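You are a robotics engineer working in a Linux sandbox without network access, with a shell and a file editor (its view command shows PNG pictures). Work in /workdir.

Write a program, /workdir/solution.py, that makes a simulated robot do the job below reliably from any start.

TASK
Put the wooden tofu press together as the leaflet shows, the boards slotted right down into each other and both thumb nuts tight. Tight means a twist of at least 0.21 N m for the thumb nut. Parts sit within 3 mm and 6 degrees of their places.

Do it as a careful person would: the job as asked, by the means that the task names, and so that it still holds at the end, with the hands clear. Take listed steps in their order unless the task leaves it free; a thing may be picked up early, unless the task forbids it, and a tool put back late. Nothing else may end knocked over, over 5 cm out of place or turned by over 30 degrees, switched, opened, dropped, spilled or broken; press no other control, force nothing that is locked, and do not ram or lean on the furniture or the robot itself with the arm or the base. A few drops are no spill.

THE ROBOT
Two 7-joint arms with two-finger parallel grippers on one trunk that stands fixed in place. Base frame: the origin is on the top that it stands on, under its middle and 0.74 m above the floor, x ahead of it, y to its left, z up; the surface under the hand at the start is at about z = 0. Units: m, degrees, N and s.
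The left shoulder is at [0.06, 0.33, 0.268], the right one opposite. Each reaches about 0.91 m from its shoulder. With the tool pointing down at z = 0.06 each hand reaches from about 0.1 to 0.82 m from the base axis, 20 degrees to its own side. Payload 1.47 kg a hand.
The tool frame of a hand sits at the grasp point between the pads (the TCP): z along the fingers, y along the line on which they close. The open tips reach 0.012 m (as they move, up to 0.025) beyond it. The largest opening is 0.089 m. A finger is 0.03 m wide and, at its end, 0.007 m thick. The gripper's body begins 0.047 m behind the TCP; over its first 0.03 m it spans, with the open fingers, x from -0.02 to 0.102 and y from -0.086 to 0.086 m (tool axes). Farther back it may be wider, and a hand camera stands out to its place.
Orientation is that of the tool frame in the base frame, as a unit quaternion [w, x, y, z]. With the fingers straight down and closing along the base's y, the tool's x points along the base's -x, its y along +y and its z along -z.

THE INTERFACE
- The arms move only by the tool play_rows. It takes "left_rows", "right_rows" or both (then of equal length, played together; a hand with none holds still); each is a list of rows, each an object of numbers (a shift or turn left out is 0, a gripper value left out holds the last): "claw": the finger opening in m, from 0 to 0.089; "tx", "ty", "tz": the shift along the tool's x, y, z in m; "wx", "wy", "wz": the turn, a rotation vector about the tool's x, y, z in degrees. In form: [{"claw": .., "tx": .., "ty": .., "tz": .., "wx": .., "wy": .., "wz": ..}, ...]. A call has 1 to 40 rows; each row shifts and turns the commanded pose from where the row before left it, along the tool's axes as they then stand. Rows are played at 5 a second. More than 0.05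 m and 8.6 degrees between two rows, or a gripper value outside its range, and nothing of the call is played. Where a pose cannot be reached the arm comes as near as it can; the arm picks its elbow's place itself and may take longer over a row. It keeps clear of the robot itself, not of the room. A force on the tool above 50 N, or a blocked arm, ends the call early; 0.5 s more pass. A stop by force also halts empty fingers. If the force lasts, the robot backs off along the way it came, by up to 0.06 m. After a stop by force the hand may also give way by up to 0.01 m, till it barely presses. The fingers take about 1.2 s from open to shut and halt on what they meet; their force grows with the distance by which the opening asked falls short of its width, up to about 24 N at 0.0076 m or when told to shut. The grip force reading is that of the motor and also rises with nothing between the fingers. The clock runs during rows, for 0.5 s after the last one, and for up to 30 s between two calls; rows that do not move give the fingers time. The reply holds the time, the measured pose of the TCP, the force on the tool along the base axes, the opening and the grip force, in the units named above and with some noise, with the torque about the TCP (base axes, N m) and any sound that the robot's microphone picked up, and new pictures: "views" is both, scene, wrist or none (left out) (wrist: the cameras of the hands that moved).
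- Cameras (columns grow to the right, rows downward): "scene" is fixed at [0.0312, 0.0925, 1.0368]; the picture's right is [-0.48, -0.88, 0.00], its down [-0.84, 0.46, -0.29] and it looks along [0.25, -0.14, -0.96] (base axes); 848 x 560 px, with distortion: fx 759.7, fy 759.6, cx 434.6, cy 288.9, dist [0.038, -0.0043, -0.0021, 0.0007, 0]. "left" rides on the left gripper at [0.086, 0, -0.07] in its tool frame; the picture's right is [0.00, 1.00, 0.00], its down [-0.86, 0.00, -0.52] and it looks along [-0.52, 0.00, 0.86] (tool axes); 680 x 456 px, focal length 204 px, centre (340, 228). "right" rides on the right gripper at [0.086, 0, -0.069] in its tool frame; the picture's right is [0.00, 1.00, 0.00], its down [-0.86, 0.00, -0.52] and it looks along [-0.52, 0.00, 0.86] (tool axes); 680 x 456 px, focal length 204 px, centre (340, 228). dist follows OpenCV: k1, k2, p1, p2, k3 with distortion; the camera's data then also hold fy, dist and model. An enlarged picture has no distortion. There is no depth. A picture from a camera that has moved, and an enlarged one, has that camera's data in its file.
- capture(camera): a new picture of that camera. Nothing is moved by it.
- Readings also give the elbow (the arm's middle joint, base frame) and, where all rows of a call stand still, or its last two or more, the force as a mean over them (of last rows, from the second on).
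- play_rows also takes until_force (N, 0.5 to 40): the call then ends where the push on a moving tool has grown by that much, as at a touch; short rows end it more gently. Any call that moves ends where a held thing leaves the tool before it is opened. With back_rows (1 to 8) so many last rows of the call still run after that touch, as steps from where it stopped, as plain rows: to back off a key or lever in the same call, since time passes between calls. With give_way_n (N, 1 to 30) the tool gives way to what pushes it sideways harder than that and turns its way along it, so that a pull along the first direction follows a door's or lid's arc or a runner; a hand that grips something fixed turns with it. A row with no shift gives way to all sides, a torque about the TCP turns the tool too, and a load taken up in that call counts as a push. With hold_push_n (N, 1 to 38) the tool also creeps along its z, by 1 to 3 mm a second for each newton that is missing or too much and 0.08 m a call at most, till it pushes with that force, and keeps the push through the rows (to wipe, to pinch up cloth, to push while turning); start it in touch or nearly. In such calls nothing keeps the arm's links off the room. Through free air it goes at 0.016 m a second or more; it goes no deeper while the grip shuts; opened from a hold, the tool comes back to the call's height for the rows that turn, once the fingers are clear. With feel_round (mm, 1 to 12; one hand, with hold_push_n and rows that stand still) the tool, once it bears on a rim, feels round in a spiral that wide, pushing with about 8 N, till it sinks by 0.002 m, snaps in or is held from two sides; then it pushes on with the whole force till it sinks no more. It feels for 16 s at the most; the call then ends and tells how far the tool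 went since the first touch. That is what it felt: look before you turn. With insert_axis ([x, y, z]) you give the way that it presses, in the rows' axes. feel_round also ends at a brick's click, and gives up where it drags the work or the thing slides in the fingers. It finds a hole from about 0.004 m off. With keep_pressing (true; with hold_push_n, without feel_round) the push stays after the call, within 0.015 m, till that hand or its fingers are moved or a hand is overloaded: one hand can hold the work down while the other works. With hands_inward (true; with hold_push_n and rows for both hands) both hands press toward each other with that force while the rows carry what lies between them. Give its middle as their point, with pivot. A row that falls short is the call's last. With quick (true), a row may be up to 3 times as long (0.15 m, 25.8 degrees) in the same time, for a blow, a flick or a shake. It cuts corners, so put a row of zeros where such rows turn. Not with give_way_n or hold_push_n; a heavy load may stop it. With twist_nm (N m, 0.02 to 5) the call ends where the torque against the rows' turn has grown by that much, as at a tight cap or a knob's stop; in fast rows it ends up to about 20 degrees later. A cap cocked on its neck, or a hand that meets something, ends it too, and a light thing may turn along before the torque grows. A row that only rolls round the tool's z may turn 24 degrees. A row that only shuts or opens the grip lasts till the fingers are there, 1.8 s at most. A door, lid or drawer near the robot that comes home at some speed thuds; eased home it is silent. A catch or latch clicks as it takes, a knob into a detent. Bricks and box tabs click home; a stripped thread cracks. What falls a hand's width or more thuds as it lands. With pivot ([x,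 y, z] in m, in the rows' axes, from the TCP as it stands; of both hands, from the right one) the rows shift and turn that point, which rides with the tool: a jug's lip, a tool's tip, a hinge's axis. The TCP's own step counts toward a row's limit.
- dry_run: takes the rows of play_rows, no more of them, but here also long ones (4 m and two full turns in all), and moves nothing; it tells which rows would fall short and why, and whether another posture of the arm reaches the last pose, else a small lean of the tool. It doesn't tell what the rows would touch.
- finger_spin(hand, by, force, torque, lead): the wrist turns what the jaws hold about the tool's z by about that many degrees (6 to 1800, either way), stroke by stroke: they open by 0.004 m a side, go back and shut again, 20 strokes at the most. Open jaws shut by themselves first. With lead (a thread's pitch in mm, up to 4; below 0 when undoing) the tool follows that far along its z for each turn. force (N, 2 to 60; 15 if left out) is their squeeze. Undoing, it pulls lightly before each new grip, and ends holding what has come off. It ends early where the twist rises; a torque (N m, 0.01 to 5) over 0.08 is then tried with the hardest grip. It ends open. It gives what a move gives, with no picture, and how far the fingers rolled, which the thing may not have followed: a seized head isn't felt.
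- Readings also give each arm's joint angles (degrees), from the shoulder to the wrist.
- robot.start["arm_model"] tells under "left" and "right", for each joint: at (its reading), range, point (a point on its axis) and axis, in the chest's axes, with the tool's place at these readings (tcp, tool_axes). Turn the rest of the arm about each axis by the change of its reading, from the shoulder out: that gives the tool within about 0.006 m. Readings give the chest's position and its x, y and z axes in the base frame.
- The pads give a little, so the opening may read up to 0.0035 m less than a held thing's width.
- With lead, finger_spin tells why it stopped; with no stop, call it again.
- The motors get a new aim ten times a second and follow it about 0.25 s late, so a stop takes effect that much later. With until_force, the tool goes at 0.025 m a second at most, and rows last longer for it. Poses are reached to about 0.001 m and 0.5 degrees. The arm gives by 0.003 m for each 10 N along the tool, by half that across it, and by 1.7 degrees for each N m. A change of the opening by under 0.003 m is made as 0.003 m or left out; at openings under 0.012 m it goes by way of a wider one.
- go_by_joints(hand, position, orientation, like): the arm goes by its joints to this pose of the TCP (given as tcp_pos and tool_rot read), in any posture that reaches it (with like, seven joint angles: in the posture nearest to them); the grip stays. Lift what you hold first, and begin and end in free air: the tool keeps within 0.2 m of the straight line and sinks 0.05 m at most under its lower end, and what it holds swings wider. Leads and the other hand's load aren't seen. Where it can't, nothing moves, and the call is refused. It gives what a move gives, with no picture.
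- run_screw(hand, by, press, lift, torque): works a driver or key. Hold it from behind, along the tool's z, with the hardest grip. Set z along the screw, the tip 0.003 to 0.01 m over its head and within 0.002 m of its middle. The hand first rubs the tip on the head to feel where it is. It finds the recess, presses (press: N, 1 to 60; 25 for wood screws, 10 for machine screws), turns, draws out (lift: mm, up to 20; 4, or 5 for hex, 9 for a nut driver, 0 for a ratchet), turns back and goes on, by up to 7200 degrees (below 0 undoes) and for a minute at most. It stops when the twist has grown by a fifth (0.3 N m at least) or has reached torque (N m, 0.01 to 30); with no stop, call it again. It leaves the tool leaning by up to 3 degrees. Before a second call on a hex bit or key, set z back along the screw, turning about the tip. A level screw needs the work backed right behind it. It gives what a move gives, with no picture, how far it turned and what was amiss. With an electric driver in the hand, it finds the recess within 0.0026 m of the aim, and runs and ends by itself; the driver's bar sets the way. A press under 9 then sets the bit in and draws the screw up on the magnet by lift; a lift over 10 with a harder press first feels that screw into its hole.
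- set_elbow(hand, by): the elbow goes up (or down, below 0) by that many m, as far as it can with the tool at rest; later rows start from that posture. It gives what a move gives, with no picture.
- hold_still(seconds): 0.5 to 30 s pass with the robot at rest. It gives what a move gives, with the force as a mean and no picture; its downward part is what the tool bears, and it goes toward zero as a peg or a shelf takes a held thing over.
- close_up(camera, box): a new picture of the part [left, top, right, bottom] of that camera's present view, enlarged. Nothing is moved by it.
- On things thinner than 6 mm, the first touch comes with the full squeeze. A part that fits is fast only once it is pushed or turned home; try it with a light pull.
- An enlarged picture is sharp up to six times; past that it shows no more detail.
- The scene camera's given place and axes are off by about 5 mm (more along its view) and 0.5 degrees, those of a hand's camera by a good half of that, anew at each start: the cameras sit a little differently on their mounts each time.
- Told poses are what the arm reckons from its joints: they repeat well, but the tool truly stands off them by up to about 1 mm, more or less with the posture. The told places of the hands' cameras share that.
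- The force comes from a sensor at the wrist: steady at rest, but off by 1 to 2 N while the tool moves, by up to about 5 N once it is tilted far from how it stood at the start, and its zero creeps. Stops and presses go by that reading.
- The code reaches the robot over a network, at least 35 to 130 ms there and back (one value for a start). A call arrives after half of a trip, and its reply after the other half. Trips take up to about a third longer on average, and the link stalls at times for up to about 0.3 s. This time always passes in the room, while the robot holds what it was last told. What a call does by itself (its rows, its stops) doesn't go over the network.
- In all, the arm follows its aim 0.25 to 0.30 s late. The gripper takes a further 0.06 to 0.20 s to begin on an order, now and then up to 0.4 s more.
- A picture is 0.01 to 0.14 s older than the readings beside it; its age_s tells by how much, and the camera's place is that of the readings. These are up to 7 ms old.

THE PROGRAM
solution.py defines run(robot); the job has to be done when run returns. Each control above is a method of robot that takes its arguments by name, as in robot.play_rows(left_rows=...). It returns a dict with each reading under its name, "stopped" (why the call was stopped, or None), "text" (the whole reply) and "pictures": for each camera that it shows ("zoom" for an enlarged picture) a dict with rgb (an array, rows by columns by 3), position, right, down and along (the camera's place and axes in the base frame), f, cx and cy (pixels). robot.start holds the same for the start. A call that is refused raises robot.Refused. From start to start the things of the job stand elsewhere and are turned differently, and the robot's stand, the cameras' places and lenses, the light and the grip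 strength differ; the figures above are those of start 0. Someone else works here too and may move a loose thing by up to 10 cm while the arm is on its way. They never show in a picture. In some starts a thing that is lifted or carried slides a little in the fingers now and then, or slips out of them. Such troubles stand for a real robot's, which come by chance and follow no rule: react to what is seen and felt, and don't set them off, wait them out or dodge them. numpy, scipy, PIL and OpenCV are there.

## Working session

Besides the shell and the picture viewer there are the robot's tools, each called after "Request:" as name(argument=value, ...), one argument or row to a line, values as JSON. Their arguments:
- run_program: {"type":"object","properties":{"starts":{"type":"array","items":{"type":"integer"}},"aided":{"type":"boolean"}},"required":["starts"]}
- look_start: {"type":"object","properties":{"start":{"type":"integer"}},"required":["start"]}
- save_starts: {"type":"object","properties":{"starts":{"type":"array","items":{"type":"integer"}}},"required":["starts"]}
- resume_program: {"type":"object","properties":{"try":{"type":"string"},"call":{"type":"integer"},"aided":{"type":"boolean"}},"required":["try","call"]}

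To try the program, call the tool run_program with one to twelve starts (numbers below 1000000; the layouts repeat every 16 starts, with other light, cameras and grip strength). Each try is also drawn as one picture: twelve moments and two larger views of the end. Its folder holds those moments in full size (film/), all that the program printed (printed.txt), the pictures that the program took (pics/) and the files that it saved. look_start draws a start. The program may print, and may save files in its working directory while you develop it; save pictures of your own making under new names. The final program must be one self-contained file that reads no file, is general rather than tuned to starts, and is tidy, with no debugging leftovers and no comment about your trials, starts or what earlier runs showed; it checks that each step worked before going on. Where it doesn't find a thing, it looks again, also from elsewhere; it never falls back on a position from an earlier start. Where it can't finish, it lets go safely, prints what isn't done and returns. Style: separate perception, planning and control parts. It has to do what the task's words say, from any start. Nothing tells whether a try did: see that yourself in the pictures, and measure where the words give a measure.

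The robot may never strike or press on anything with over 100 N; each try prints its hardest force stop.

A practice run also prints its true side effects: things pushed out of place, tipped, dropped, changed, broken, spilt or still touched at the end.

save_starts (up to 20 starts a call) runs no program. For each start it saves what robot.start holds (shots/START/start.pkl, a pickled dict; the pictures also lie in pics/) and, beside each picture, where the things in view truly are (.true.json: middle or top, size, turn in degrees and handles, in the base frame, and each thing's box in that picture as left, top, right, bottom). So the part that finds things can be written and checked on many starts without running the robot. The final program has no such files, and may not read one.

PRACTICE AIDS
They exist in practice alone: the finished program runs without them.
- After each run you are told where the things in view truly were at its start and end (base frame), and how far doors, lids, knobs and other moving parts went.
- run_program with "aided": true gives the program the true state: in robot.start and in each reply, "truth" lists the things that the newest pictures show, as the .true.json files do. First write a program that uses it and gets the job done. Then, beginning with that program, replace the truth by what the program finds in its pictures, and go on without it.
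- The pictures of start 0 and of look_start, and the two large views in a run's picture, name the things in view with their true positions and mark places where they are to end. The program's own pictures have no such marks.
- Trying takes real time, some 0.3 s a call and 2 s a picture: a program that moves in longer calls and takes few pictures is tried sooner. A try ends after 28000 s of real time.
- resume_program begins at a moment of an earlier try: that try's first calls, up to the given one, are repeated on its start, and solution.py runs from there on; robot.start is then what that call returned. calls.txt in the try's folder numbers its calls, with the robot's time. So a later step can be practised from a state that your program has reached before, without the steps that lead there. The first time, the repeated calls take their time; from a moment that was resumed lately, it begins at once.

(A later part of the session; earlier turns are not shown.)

```bash
cd /workdir; cat src/44_plan.py
```

```text
FINGER_SLACK = 14 * MM     # how much wider than the part the fingers come and go
CARRY_LEVEL = 0.18         # the height of a part's foot between its places
PICK_LIFT = 15 * MM        # a part first goes straight up by this much
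PICK_HOVER = 60 * MM       # and from there back along the tool, to where the hand has its first close look
PLACE_HOVER = 22 * MM      # how far above its first touch a part is lined up
STEEPEST = 60 * DEG        # the most that a tool leans at a part's place
DARING = 4.0               # the cost of coming so near an arm's foot that the robot may not go along
HANDOVER_PLACE = (0.3, 0, 0.3)
STROKE = 90 * DEG          # how far the wrist turns a nut at one go
PARKED = np.radians([80, -5, -80, 45, 0, 130, 0])    # upright, with the shoulder's bulge turned to the back
LOOKOUTS = PARKED + np.radians([[0, 0, 0, 0, 0, 0, 0], [0, 0, 22, 0, 0, 0, 0], [0, 0, 0, 25, 0, -15, 0]])


@dataclass(frozen=True, eq=False)
class Grasp:
    """A part between the fingers; with no width, shut finger tips rest on it."""
    kind: Kind
    width: float
    held: np.ndarray    # the part's pose in the tool's frame
    cost: float = 0.0

    @property
    def opening(self):
        return self.width + FINGER_SLACK if self.width else 0.0

    @property
    def sideways(self):
        """Whether the fingers are on the part's top and foot."""
        return abs(self.held[1, 2]) > 0.7

    def tool_at(self, part):
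        return part @ inverse(self.held)


@dataclass
class Way:
    """Tool poses: those that lead in from free air, and those at the goal, where room is tight."""
    aloft: list
    tight: list
    loaded: bool = True    # the part goes along the way too


@dataclass
class Reach:
    """The posture from which an arm goes in to a part's pose."""
    cost: float
    posture: np.ndarray
    part: np.ndarray


@dataclass
class Transfer:
    """How one arm takes a thing or, with a shift, slides it over the table."""
    cost: float
    arm: Arm
    thing: Thing
    grasp: Grasp
    pick: Reach
    shift: np.ndarray = None


def leaning_tool(lean, width, x, tip_level):
    """The tool from above that pinches at that x, with the lowest edge of its tips at that level."""
    tool = DOWN @ pose(turn=(0, lean, 0))
    downhill = -np.sign(tool[2, 0])
    pinch_x = min(abs(lean) / (30 * DEG), 1) * 8 * MM if width else FINGER_HALF_WIDTH
    pinch, lowest = (apply(tool, (downhill * out, 0, tip_reach(width))) for out in (pinch_x, FINGER_HALF_WIDTH))
    return shifted(tool, (x - pinch[0], 0, tip_level - lowest[2]))


@functools.cache
def grasps(kind, holds=()):
    """The ways to grip a part by these holds or by all of its own, the plainest first."""
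    options = []
    for hold in holds or kind.holds:
        leans = np.arange(-hold.lean, hold.lean + 1e-6, 10 * DEG if kind.round else 5 * DEG)
        shifts = np.arange(hold.span[0], hold.span[1] + 1e-6, 5 * MM)
        for lean, shift, shallow in itertools.product(leans, np.union1d(-shifts, shifts), (False, True)):
            tool = leaning_tool(lean, hold.width, shift, hold.tip_level + 2.5 * MM * shallow)
            unseen = shift < -kind.footprint[0] / 2    # all of the part lies behind the fingers, as the camera sees it
            cost = hold.cost + abs(lean) / (50 * DEG) + (abs(shift) - hold.span[0]) / 0.06 + 3 * unseen + 2 * shallow
            options.append(Grasp(kind, hold.width, inverse(tool) @ hold.rest, cost))
    return sorted(options, key=lambda grasp: grasp.cost)


def touches(thing):
    """The ways to set the shut finger tips on a thing's top, at or near its middle."""
    middle, skin = apply(thing.pose, thing.kind.middle), apply(thing.pose, thing.kind.shape.skin(5 * MM))
    top = skin[np.linalg.norm((skin - middle)[:, :2], axis=1) < 10 * MM, 2].max()
    for lean, x, yaw in itertools.product((0, -15, 15, -30, 30), (0, -8 * MM, 8 * MM), range(0, 360, 45)):
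        tool = flat(*middle[:2], yaw * DEG) @ leaning_tool(lean * DEG, 0.0, x, top)
        yield Grasp(thing.kind, 0.0, inverse(tool) @ thing.pose, abs(lean) / 50 + abs(x) / 0.02)


def aloft(tool, grasp):
    return raised(tool, max(CARRY_LEVEL - (tool @ grasp.held)[2, 3], 0.02))


def pick_way(source, grasp):
    grip = grasp.tool_at(source)
    lifted = shifted(grip, PICK_LIFT * unit(Z_AXIS - grip[2, 1] * grip[:3, 1]))
    hover = lifted @ pose((0, 0, -PICK_HOVER))
    return Way([aloft(hover, grasp), hover, lifted], [grip])


def handover_way(source, grasp):
    return replace(pick_way(source, grasp), loaded=False)


def slide_way(source, grasp, shift):
    way = pick_way(source, grasp)
    return Way(way.aloft, [shifted(way.tight[0], share * shift) for share in np.linspace(0, 1, 5)])


def place_way(target, grasp, step):
    hover = raised(grasp.tool_at(target), step.gates[0] + PLACE_HOVER)
    rolls = np.linspace(0, 1.25 * STROKE, 6) if step.screwed else [0.0]
    return Way([aloft(hover, grasp), hover], [grasp.tool_at(target @ flat(0, 0, -roll)) for roll in rolls])


def filled_in(poses, step):
    """The poses with more between them."""
    filled = [poses[0]]
    for start, end in zip(poses, poses[1:]):
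        filled += [between(start, end, share) for share in np.linspace(0, 1, int(distance(start, end) / step) + 2)[1:]]
    return filled


def cheapest(options):
    return min(filter(None, options), key=lambda option: option.cost, default=None)


class Planner:
    """Finds grasps, postures and routes that keep clear of the world and of the robot itself."""

    def __init__(self, arms, world):
        self.arms, self.world = arms, world
        self.pedestals = Room([(pedestal_shape(), flat(*arm.shoulder[:2], 0)) for arm in arms])
        self.tried = []    # tool poses that have been gone for; a second try prefers another

    @staticmethod
    def strain(arm, postures):
        """The cost of postures that are twisted, near a joint's end, or straight at the wrist."""
        twist = np.clip(np.abs(postures[..., [2, 4, 6]]) - (0.3, 0.5, 1.6), 0, None) @ (0.3, 0.15, 0.08)
        return twist + shortfall(arm.slack(postures), 20 * DEG) + shortfall(np.abs(postures[..., 5]), 20 * DEG)

    def other(self, arm):
        return self.arms[1 - self.arms.index(arm)]

    def gaps(self, arm, postures, other, room, points):
        """For each posture, the least gap of the links to anything and of the hand to the arm and the other's balls."""
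        balls, tools = arm.balls(postures)
        moving = balls[:, BALL_LINKS >= 2]
        hand = placed_all(tools, points)
        hand = np.concatenate([hand, np.zeros_like(hand[..., :1])], 2)
        return np.min([room.gaps(moving[..., :3], moving[..., 3]).min(1), (moving[..., 2] - moving[..., 3]).min(1),
                       ball_gaps(moving, other), ball_gaps(balls[:, BALL_LINKS >= 5], balls[:, BALL_LINKS <= 2]),
                       ball_gaps(hand, other), ball_gaps(hand, balls[:, BALL_LINKS <= 3]),
                       self.pedestals.gaps(hand[..., :3]).min(1)], 0)

    def posture_for(self, arm, way, room, opening, other_posture=PARKED):
        """The cost and the best posture from which the arm can lead its tool along the way."""
        poses = (way.aloft + way.tight)[::-1]
        postures = arm.solve(poses[0])
        if not len(postures):
            return np.inf, None
        track, keeps_up = arm.follow(postures, filled_in(poses, 0.05))
        other = self.other(arm).balls(other_posture[None])[0][0]
        gaps = self.gaps(arm, track.reshape(-1, 7), other, room, hand_points(opening, 0.025))
        gaps = gaps.reshape(track.shape[:2]).min(1)
        costs = self.strain(arm, track).max(1) + 1.5 * shortfall(gaps, 0.04)
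        costs[~keeps_up | (gaps < 6 * MM) | (arm.slack(track).min(1) < 4 * DEG)] = np.inf
        return costs.min(), track[costs.argmin(), -1]

    @staticmethod
    def crowding(way, grasp, room, margin=1.5 * MM):
        """The cost of a way for the hand and its part; infinite where either comes within the margin of something."""
        if way.tight[0][2, 2] > -np.cos(STEEPEST):
            return np.inf
        points = hand_points(grasp.opening, 5 * MM)
        points = points[points[:, 2] > -0.135]
        near_tips = points[:, 2] > tip_reach(grasp.opening) - 0.025
        gaps = room.gaps(placed_all(way.tight, points), far=0.012)
        if gaps.min() < margin or apply(way.tight[0], points)[:, 2].min() < margin - MM:
            return np.inf
        hand = room.gaps(placed_all(filled_in(way.aloft, 0.03), hand_points(grasp.opening, 8 * MM)), far=0.012).min()
        parts = [tool @ grasp.held for tool in filled_in(way.aloft, 0.015) + way.tight]
        part = room.gaps(placed_all(parts, grasp.kind.shape.skin(8 * MM))).min(1)
        if hand < margin or way.loaded and part.min() < min(margin, part[-len(way.tight)] - MM):
            return np.inf
        return 3 * shortfall(min((gaps + 7 * MM * near_tips).min(), hand), 0.011)

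    def ways_in(self, grasp, places, room, make_way, margin=1.5 * MM):
        """For each of the part's poses, (the way's cost, that pose, the way), the cheapest first."""
        options = []
        for part in places:
            way = make_way(part, grasp)
            tries = sum(np.abs(offset(tool, way.tight[0]) / np.repeat([12 * MM, 12 * DEG], 3)).max() < 1
                        for tool in self.tried)
            cost = self.crowding(way, grasp, room, margin) + tries
            if np.isfinite(cost):
                gap = self.pedestals.gaps(apply(way.tight[0], hand_points(grasp.opening, 8 * MM))).min()
                cost += DARING * (gap < 12 * MM)
            options.append((cost, part, way))
        return sorted(options, key=lambda option: option[0])

    def reach(self, arm, grasp, options, room, other_posture=PARKED):
        """The cheapest of the ways in for one arm, if it has one."""
        best = None
        for crowding, part, way in options:
            if crowding + 0.05 >= (best.cost if best else np.inf):
                break
            cost, posture = self.posture_for(arm, way, room, grasp.opening, other_posture)
            cost += crowding + max(0.0, -arm.side * part[1, 3])
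            if cost < (best.cost if best else np.inf):
                best = Reach(cost, posture, part)
        return best

    def placing(self, arm, grasp, step, target):
        """How the arm sets down the part that it holds, if it can."""
        if step.screwed and grasp.held[2, 2] > -np.cos(8 * DEG):
            return None
        room, make_way = Room(self.world.solids()), functools.partial(place_way, step=step)
        options = self.ways_in(grasp, ways_round(target, step.kind.turns), room, make_way, 0.0)
        return self.reach(arm, grasp, options, room)

    def transfer(self, thing, step, target):
        """The best way to take the thing from where it is to the target."""
        room, best = Room(self.world.solids(thing)), None
        sources, targets = (ways_round(place, thing.kind.turns) for place in (thing.pose, target))
        for grasp in grasps(thing.kind, step.holds):
            bound = best.cost - grasp.cost - 0.1 if best else np.inf
            if bound < 0.15:
                break
            picks = self.ways_in(grasp, sources, room, pick_way)
            if picks[0][0] >= bound:
                continue
            places = self.ways_in(grasp, targets, room, functools.partial(place_way, step=step))
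            for arm in self.arms if picks[0][0] + places[0][0] < bound else []:
                pick = self.reach(arm, grasp, picks, room)
                place = pick and self.reach(arm, grasp, places, room)
                if place:
                    best = cheapest([best, Transfer(grasp.cost + pick.cost + place.cost, arm, thing, grasp, pick)])
        return best

    def picks(self, thing, source, holds=(), most=np.inf):
        """Ways to take the thing up from a source, by grasps that cost that much at most, the plainest first."""
        room = Room(self.world.solids(thing))
        for grasp in itertools.takewhile(lambda grasp: grasp.cost < most, grasps(thing.kind, holds)):
            options = self.ways_in(grasp, ways_round(source, thing.kind.turns), room, pick_way)
            for arm in self.arms:
                pick = self.reach(arm, grasp, options, room)
                if pick:
                    yield Transfer(grasp.cost + pick.cost, arm, thing, grasp, pick)

    def taking_over(self, arm, grasp, posture):
        """How the other arm takes the part that this one holds out in that posture, if it can."""
        tool, taker = arm.forward(posture[None])[0][0], self.other(arm)
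        thing, best = Thing(grasp.kind, tool @ grasp.held), None
        room = Room(self.world.solids() + [(gripper_shape(round(grasp.opening, 3), True), tool)])
        for other in grasps(grasp.kind, grasp.kind.holds[:1]):
            if other.held[2, 2] < -np.cos(DEG):
                options = self.ways_in(other, ways_round(thing.pose, 2), room, handover_way, 8 * MM)
                pick = self.reach(taker, other, options, room, posture)
                best = cheapest([best, pick and Transfer(other.cost + pick.cost, taker, thing, other, pick)])
        return best

    def holding_out(self, arm, grasp):
        """The posture in which the arm offers a part that it holds sideways; the two tools will meet in a V."""
        tools = [pose(HANDOVER_PLACE, (-arm.side * 45 * DEG, 0, 0)) @ way for way in ways_round(DOWN, 2)]
        tool = max(tools, key=lambda tool: (tool @ grasp.held)[2, 2])
        way = Way([tool, tool @ pose((0, 0, -PICK_HOVER))], [tool])
        cost, posture = self.posture_for(arm, way, Room(self.world.solids()), grasp.opening)
        return posture if np.isfinite(cost) and self.taking_over(arm, grasp, posture) else None

    def sideways_pick(self, thing):
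        """The way to take up a thing that lies on its side, so that the other hand can take it over."""
        picks = self.picks(thing, thing.pose, thing.kind.side_holds) if thing.kind.side_holds else ()
        return next((pick for pick in sorted(itertools.islice(picks, 60), key=lambda pick: pick.cost)
                     if self.holding_out(pick.arm, pick.grasp) is not None), None)

    def room_to_slide(self, thing, shift):
        """The cost of taking the thing up after it has been slid by that shift; infinite if something is in the way."""
        sweep = apply(thing.pose, thing.kind.shape.skin(8 * MM)) + np.linspace(0, shift, 9)[:, None]
        gaps = np.minimum(Room(self.world.solids(thing)).gaps(sweep), self.pedestals.gaps(sweep)).min(1)
        free = gaps.min() > min(3 * MM, gaps[0] - MM)
        holds = thing.kind.holds + thing.kind.side_holds
        pick = free and next(self.picks(thing, shifted(thing.pose, shift), holds, 0.3), None)
        return pick.cost + 8 * np.linalg.norm(shift) if pick else np.inf

    def slide(self, thing):
        """How a flat thing that no grasp gets at is slid to where there is room."""
        if thing.kind.soft or apply(thing.pose, thing.kind.corners)[:, 2].max() > 0.04:    # it would cling, or tip
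            return None
        shifts = [length * way for length in (0.04, 0.07, 0.11) for way in circle(12)]
        room, costs = Room(self.world.solids(thing)), np.array([self.room_to_slide(thing, shift) for shift in shifts])
        for shift in [shifts[i] for i in np.argsort(costs)[:5] if np.isfinite(costs[i])]:
            best = None
            for grasp, arm in itertools.product(touches(thing), self.arms):
                options = self.ways_in(grasp, [thing.pose], room, functools.partial(slide_way, shift=shift), 5 * MM)
                reach = self.reach(arm, grasp, options, room)
                best = cheapest([best, reach and Transfer(grasp.cost + reach.cost, arm, thing, grasp, reach, shift)])
            if best:
                return best
        return None

    def free_places(self, kind, target):
        """Free places on the table for a part of that kind, the handiest for the target first."""
        spots = np.mgrid[0.15:0.46:0.025, -0.55:0.5:0.025, 0.005:0.006].reshape(3, -1).T
        needed = kind.footprint[0] / 2 + 0.02
        room = Room(self.world.solids()).gaps(spots, far=needed + 0.04) - needed
        bearings = spots[:, :2] - np.where(spots[:, 1:2] > 0, *(arm.shoulder[:2] for arm in self.arms))
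        stretch = np.linalg.norm(bearings, axis=1)
        costs = np.abs(stretch - 0.33) + 0.3 * np.linalg.norm(spots - target[:3, 3], axis=1) - 3 * room
        costs[(room < 0) | (stretch < 0.2)] = np.inf
        for _ in range(6):
            if np.isinf(costs.min()):
                return
            spot, bearing = spots[costs.argmin()], np.arctan2(*bearings[costs.argmin()][::-1])
            costs[np.linalg.norm(spots - spot, axis=1) < 0.07] = np.inf
            for yaw in [bearing] if kind.round else bearing + np.array([0, 90, 45, -45]) * DEG:
                yield flat(*spot[:2], yaw)

    def route(self, arm, start, goal, other_posture, points):
        """Postures to pass through on a free way between two postures, if there is one.

        The points cover the hand and its load, in the tool's frame.
        """
        room, other = Room(self.world.solids()), self.other(arm).all_balls(other_posture)

        def gaps(postures):
            hand = placed_all(arm.forward(postures)[0], points)
            return np.min([self.gaps(arm, postures, other, room, points), room.gaps(hand).min(1),
                           hand[..., 2].min(1) - 0.13], 0)

        @functools.cache
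        def free(i, j):
            span = np.abs(nodes[j] - nodes[i]).max()
            shares = np.linspace(0, 1, int(span / (4 * DEG)) + 2)
            wanted = np.full(len(shares), 0.02)
            for node, way in ((i, shares * span), (j, (1 - shares) * span)):
                if node < 2:
                    wanted = np.minimum(wanted, ends[node] - 3 * MM + 0.015 * way)
            return (gaps(nodes[i] + np.outer(shares, nodes[j] - nodes[i])) > wanted).all()

        ends, detours = gaps(np.array([start, goal])), self.detours(arm, start, goal)
        nodes = np.r_[[start, goal], detours[gaps(detours) > 0.025]]
        lengths = np.linalg.norm((nodes[:, None] - nodes) * (1, 1, 1, 1, 0.5, 0.5, 0.2), axis=2) + 0.2
        for _ in range(500):
            previous, route = dijkstra(lengths, indices=1, return_predecessors=True)[1], [0]
            if previous[0] < 0:
                break
            while route[-1] != 1:
                route.append(previous[route[-1]])
            blocked = next((leg for leg in zip(route, route[1:]) if not free(*sorted(leg))), None)
            if not blocked:
                return list(nodes[route[1:]])
            lengths[blocked], lengths[blocked[::-1]] = 0, 0
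        return None

    @staticmethod
    def detours(arm, start, goal):
        """Postures that may help to get round something: higher up, further out, parked, and some near those."""
        detours = [PARKED, start, goal]
        for posture in (start, goal, (start + goal) / 2):
            tool = arm.forward(posture[None])[0][0]
            inward = unit((0.3, 0.1 * arm.side, tool[2, 3]) - tool[:3, 3])
            for shift in (0.08 * Z_AXIS, 0.18 * Z_AXIS, 0.08 * (inward + Z_AXIS), 0.16 * inward + 0.08 * Z_AXIS):
                track, keeps_up = arm.follow(posture[None], filled_in([tool, shifted(tool, shift)], 0.06))
                detours += [track[0, -1]] if keeps_up[0] else []
        detours = np.array([np.r_[detour[:6], end[6]] for detour in detours for end in (start, goal)])
        strays = np.repeat(detours, 2, 0) + np.random.default_rng(0).normal(0, 15 * DEG, (2 * len(detours), 7))
        detours = np.r_[detours, strays]
        return detours[arm.slack(detours) > 4 * DEG]
```

```bash
cd /workdir; cat src/50_hand.py src/52_crew.py src/60_job.py
```

```text
# =============================================================================
# Control
# =============================================================================


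class Setback(Exception):
    """Something did not work out; the text says what."""


class Hand:
    """One arm with its gripper and its camera."""

    SWING = 60 * DEG       # the most that a joint turns in one move by joints
    SHARPEST = 6.0         # the most useful enlargement

    def __init__(self, robot, name):
        self.robot, self.name = robot, name
        chest = pose(robot.start["chest position"], squared_up(np.transpose(robot.start["chest axes"])))
        self.arm = Arm(robot.start["arm_model"][name], chest)
        self.read(robot.start)
        picture = robot.start["pictures"][name]
        self.mount = self.told_mount = inverse(self.tool) @ told_frame(picture)
        self.wide = View(picture, self.camera)
        self.load = None     # the grasp in which it holds a part, as last seen
        self.taken = None    # that part's pose in the tool's frame as it was taken, or after it last slid

    def read(self, reply):
        w, *xyz = reply[f"{self.name}_tool_rot"]
        self.tool = pose(reply[f"{self.name}_tcp_pos"], Rotation.from_quat([*xyz, w]).as_matrix())
        self.posture = np.radians(reply[f"{self.name}_joint angles"])
        self.opening = reply[f"{self.name}_gripper_width"]
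        self.force = np.array(reply[f"{self.name}_force"])
        self.twist = -self.tool[:3, 2] @ reply[f"{self.name}_wrist_torque"]
        self.stopped = reply.get("stopped")
        return reply

    @property
    def camera(self):
        return self.tool @ self.mount

    @property
    def blocker(self):
        return gripper_shape(round(self.opening, 3)), self.tool

    @property
    def part(self):
        """The pose of the part that the hand holds."""
        return self.tool @ self.load.held

    @property
    def downward(self):
        """The way straight down, in the tool's axes."""
        return (-self.tool[2, :3]).tolist()

    @property
    def blockers(self):
        return [self.blocker] + ([(self.load.kind.shape, self.part)] if self.load else [])

    @property
    def outline(self):
        """Points all over the hand and its load, in the tool's frame."""
        points = hand_points(self.opening, 0.018)
        return np.r_[points, apply(self.load.held, self.load.kind.shape.skin(0.012))] if self.load else points

    def check_load(self):
        if self.load and abs(self.opening - self.load.width) > 4 * MM:
            name, self.load = self.load.kind.name, None
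            raise Setback(f"the {name} is not between the fingers")

    def play(self, rows, **options):
        return self.read(self.robot.play_rows(**{f"{self.name}_rows": rows}, **options))

    @staticmethod
    def rows_between(start, end, step):
        way = offset(start, end)
        count = int(max(np.linalg.norm(way[:3]) / step, np.linalg.norm(way[3:]) / (4 * DEG))) + 1
        shares = [np.r_[way[:3] @ pose(turn=way[3:] * k / count)[:3, :3], way[3:] / DEG] / count for k in range(count)]
        return [dict(zip(("tx", "ty", "tz", "wx", "wy", "wz"), share.tolist())) for share in shares]

    def play_all(self, rows, **options):
        """Play the rows and a still one; tells whether nothing stopped them."""
        rows = rows + [{}]
        for first in range(0, len(rows), 40):
            self.play(rows[first:first + 40], **options)
            if self.stopped:
                return False
        return True

    def move(self, *goals, step=0.02, **options):
        """Go straight from goal to goal, by that step a row; tells whether the tool got there."""
        legs = zip((self.tool, *goals), goals)
        rows = [row for leg in legs for row in self.rows_between(*leg, step)]
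        return self.play_all(rows, **options) and distance(self.tool, goals[-1]) < 5 * MM

    def go(self, *goals, step=0.02, **options):
        """Like move, where nothing should be in the way."""
        arrived = self.move(*goals, step=step, **options)
        self.check_load()
        if not arrived and distance(self.tool, goals[-1]) > 3 * MM:
            raise Setback(f"the {self.name} hand was stopped on its way")

    def rise(self):
        """Go straight up till the hand and its load are above everything."""
        lack = CARRY_LEVEL - apply(self.tool, self.outline)[:, 2].min()
        if lack > 5 * MM:
            self.move(raised(self.tool, lack), step=0.01)

    def ease_to(self, goal, **options):
        """Come down on the goal from just above, so that the arm's play lies along the vertical."""
        above = raised(goal, 4 * MM)
        rows = self.rows_between(self.tool, above, 0.012) + [{}] + self.rows_between(above, goal, 2.1 * MM)
        return self.play_all(rows, **options)

    def set_opening(self, opening):
        self.play([{"claw": float(opening)}])

    def let_go(self, opening):
        self.set_opening(opening)
        self.load = None

    def swing(self, postures):
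        """Go by the joints through the postures, as long as the arm keeps to them."""
        for goal in postures:
            pieces = int(np.abs(goal - self.posture).max() / self.SWING) + 1
            for posture in np.linspace(self.posture, goal, pieces + 1)[1:]:
                tool = self.arm.forward(posture[None])[0][0]
                *xyz, w = Rotation.from_matrix(tool[:3, :3]).as_quat().tolist()
                try:
                    self.read(self.robot.go_by_joints(hand=self.name, position=tool[:3, 3].tolist(),
                                                      orientation=[w, *xyz], like=np.degrees(posture).tolist()))
                except self.robot.Refused:
                    return
                if self.stopped or self.arm.apart(posture, self.posture) > 0.035:
                    return

    def roll(self, angle, first=(), **options):
        """Turn briskly about the tool's axis, after the rows given first; tells whether nothing stopped that."""
        count = int(abs(angle) / (24 * DEG)) + 1
        return self.play_all([*first] + [{"wz": angle / DEG / count}] * count, **options)

    def feel_round(self, push):
        """Push straight down and feel for the way in."""
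        self.play([{}] * 10, hold_push_n=push, feel_round=2, insert_axis=self.downward)

    def mean_twist(self, count):
        """The torque with which the tool turns something about its axis, as a mean of readings at rest."""
        twists = []
        for _ in range(count):
            self.play([{}])
            twists.append(self.twist)
        return np.mean(twists)

    def viewed(self, picture):
        """The picture as a view; its axes also tell the tool's turn more finely than the readings do."""
        self.tool = pose(self.tool[:3, 3], (told_frame(picture) @ inverse(self.told_mount))[:3, :3])
        return View(picture, self.camera)

    def glance(self):
        """The camera's whole view."""
        return self.viewed(self.robot.capture(camera=self.name)["pictures"][self.name])

    def look_at(self, points, margin=8 * MM):
        """An enlarged view of the points and of that much round them."""
        local = apply(inverse(self.camera), points)
        depth = np.maximum(local[:, 2:], 0.03)
        size = self.wide.size
        low, high = (np.clip(bound(self.wide.centre + self.wide.focal * (local[:, :2] + sign * margin) / depth, 0),
                             0, size) for bound, sign in ((np.min, -1), (np.max, 1)))
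        half = size / 2 * max(((high - low) / size).max(), 1 / self.SHARPEST)
        return self.viewed(self.close_up(np.clip((low + high) / 2, half, size - half), half))

    def close_up(self, middle, half):
        box = np.r_[middle - half, middle + half].round(1).tolist()
        return self.robot.close_up(camera=self.name, box=box)["pictures"]["zoom"]

    def scan(self):
        """The whole view, and a sharper one of the work area, pieced together from enlarged pictures."""
        wide = self.glance()
        half, tiles = wide.size // 8, []
        middle = np.clip(wide.project(np.array([0.295, -0.05, 0])), half * (3, 2), wide.size - half * (3, 2))
        for row, column in itertools.product((-1, 1), (-2, 0, 2)):
            centre = middle.astype(int) + half * (column, row)
            (left, top), (right, bottom), tile = centre - half, centre + half, self.close_up(centre, half)
            tiles.append({**tile, "rgb": tile["rgb"] * (wide.rgb[top:bottom, left:right].mean() / tile["rgb"].mean())})
        rgb = np.vstack([np.hstack([tile["rgb"] for tile in row]) for row in (tiles[:3], tiles[3:])])
        return wide, self.viewed({**tiles[0], "rgb": rgb})

    def calibrate(self):
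        """Find how the camera really sits, from how it sees the open fingers."""
        shape = open_fingers_shape()
        view = self.look_at(apply(self.tool, shape.samples[:, :3]), 12 * MM)
        fit = fit_edges([view], shape, self.tool, [3 * MM, 3 * MM, 5 * MM] + 3 * [0.6 * DEG], view.frame)
        self.mount = inverse(fit.pose) @ view.frame
        return fit
class Crew:
    """The two hands, what they know of the work place, and how they get about in it."""

    LOOKOUT_LEVEL = 0.42

    def __init__(self, robot):
        self.hands = [Hand(robot, name) for name in ("left", "right")]
        self.world = World.unseen([hand.tool[1, 3] for hand in self.hands])
        self.planner = Planner([hand.arm for hand in self.hands], self.world)

    @property
    def carrier(self):
        return next((hand for hand in self.hands if hand.load), None)

    def hand_of(self, arm):
        return next(hand for hand in self.hands if hand.arm is arm)

    def other(self, hand):
        return self.hands[1 - self.hands.index(hand)]

    def wake(self):
        """Get to know the cameras, and lift the hands clear of the table, which has not been seen yet."""
        for hand in self.hands:
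            hand.calibrate()
            hand.move(raised(hand.tool, max(0.0, self.LOOKOUT_LEVEL - hand.tool[2, 3])), step=0.04)

    def travel(self, hand, posture):
        """Go to the posture; if the arm insists on a slightly different one for the same pose, that will do."""
        goal = hand.arm.forward(posture[None])[0][0]
        for leeway in (0.035, 0.05, 0.07, 0.09):
            route = self.planner.route(hand.arm, hand.posture, posture, self.other(hand).posture, hand.outline)
            hand.swing(route or [])
            hand.check_load()
            if distance(hand.tool, goal) < 0.012 and hand.arm.apart(hand.posture, posture) < leeway:
                return
        raise Setback(f"the {hand.name} arm finds no free way")

    def park(self, hand, posture=PARKED):
        if hand.arm.apart(hand.posture, posture) > 0.035:
            hand.rise()
            self.travel(hand, posture)

    def park_both(self, posture=PARKED):
        """Park the hands as far as they get, the one that is further out first."""
        for hand in 2 * sorted(self.hands, key=lambda hand: -hand.arm.side * hand.tool[1, 3]):
            try:
                self.park(hand, posture)
            except Setback as setback:
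                print(f"While parking: {setback}.")

    def take_stock(self, lookout):
        """Look the whole table over for the base and for the parts that are still to be built in."""
        hints = [hand.tool for hand in self.hands if hand.tool[2, 3] < 0.45] + self.planner.tried[-2:]
        self.park_both(lookout)
        wanted = [step.kind for step in self.world.steps_left]
        if self.carrier:
            wanted.remove(self.carrier.load.kind)
        balls = np.vstack([hand.arm.balls(hand.posture[None])[0][0, BALL_LINKS <= 4] for hand in self.hands])
        scans = [[view.without(hand.blockers + [(MAST, np.eye(4))], balls) for view in hand.scan()]
                 for hand in self.hands]
        survey = Survey(*map(list, zip(*scans)))
        if not survey.update(self.world, wanted, hints):
            raise Setback("the base is not in sight")
# =============================================================================
# The job
# =============================================================================


class Job:
    """Goes through the leaflet's steps; after a setback it looks the table over again."""

    SETBACKS = 7    # for one step
    MOVES = 30

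    def __init__(self, robot):
        self.crew, self.failures = Crew(robot), (Setback, robot.Refused)
        self.world, self.planner, self.chooser = self.crew.world, self.crew.planner, Chooser(self.crew.planner)
        self.taken_over = Counter()

    def fetch(self, step):
        """With empty hands: take a part up, slide one out, or go on with one that is in its place."""
        crew, chooser = self.crew, self.chooser
        if not self.world.loose_ones(step.kind):
            raise Setback(f"no {step.kind.name} is in sight")
        lodged = (step.screwed or self.taken_over[step] < 2) and chooser.lodged(step)
        transfer = lodged or chooser.making_way() or chooser.for_step(step)
        if not transfer:
            raise Setback(f"the {step.kind.name} is out of reach")
        hand = crew.hand_of(transfer.arm)
        crew.park(crew.other(hand))
        if lodged:
            self.taken_over[step] += 1
            Fitter(crew, hand, step, transfer.pick).take_over(transfer)
        elif transfer.shift is None:
            Taker(crew, transfer).take()
        else:
            Taker(crew, transfer).slide()

    def put_aside(self, hand, places):
        """Set the hand's part down at the first of the places that it gets to."""
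        kind = hand.load.kind
        rests = [hold.rest for hold in (kind.side_holds if hand.load.sideways else kind.holds[:1])]
        for target in (place @ rest for place in places for rest in rests):
            reach = self.planner.placing(hand.arm, hand.load, Step(kind, None), target)
            if reach:
                return set_down(self.crew, hand, reach)
        raise Setback(f"there is no place to set the {kind.name} down")

    def deliver(self, hand, step):
        """With a part in the hand: build it in, hand it over, or set it down for another grasp."""
        crew, load = self.crew, hand.load
        crew.park(crew.other(hand))
        if load.sideways:
            posture = self.planner.holding_out(hand.arm, load)
            if posture is None:
                return self.put_aside(hand, self.planner.free_places(load.kind, hand.part))
            return hand_over(crew, hand, posture)
        reach = load.kind is step.kind and self.planner.placing(hand.arm, load, step, self.world.seat_of(step))
        if reach:
            return Fitter(crew, hand, step, reach).build_in()
        return self.put_aside(hand, self.chooser.stopovers(load.kind))

    def build(self):
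        """Work till all steps are done, or one has been tried long enough."""
        setbacks, moves, in_doubt = Counter(), Counter(), True
        while self.world.steps_left:
            step = self.world.steps_left[0]
            moves[step] += 1
            if setbacks[step] >= self.SETBACKS or moves[step] > self.MOVES:
                return
            try:
                if in_doubt:
                    self.crew.take_stock(LOOKOUTS[max(setbacks[step] - 1, 0) % len(LOOKOUTS)])
                in_doubt = False
                if self.crew.carrier:
                    self.deliver(self.crew.carrier, step)
                else:
                    self.fetch(step)
            except self.failures as setback:
                print(f"Setback: {setback}.")
                setbacks[step] += 1
                in_doubt = True

    def clear_hands(self):
        """Set down what is still held, and park."""
        for _ in range(3):
            hand = self.crew.carrier
            try:
                if hand:
                    hand.rise()
                    self.put_aside(hand, self.planner.free_places(hand.load.kind, hand.part))
            except self.failures as setback:
                print(f"Setback: {setback}.")
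        self.crew.park_both()

    def run(self):
        self.crew.wake()
        self.build()
        self.clear_hands()
        missing = ", ".join(step.kind.name for step in self.world.steps_left)
        print(f"Not built in: {missing}." if missing else "The press is together.")


def run(robot):
    Job(robot).run()
```

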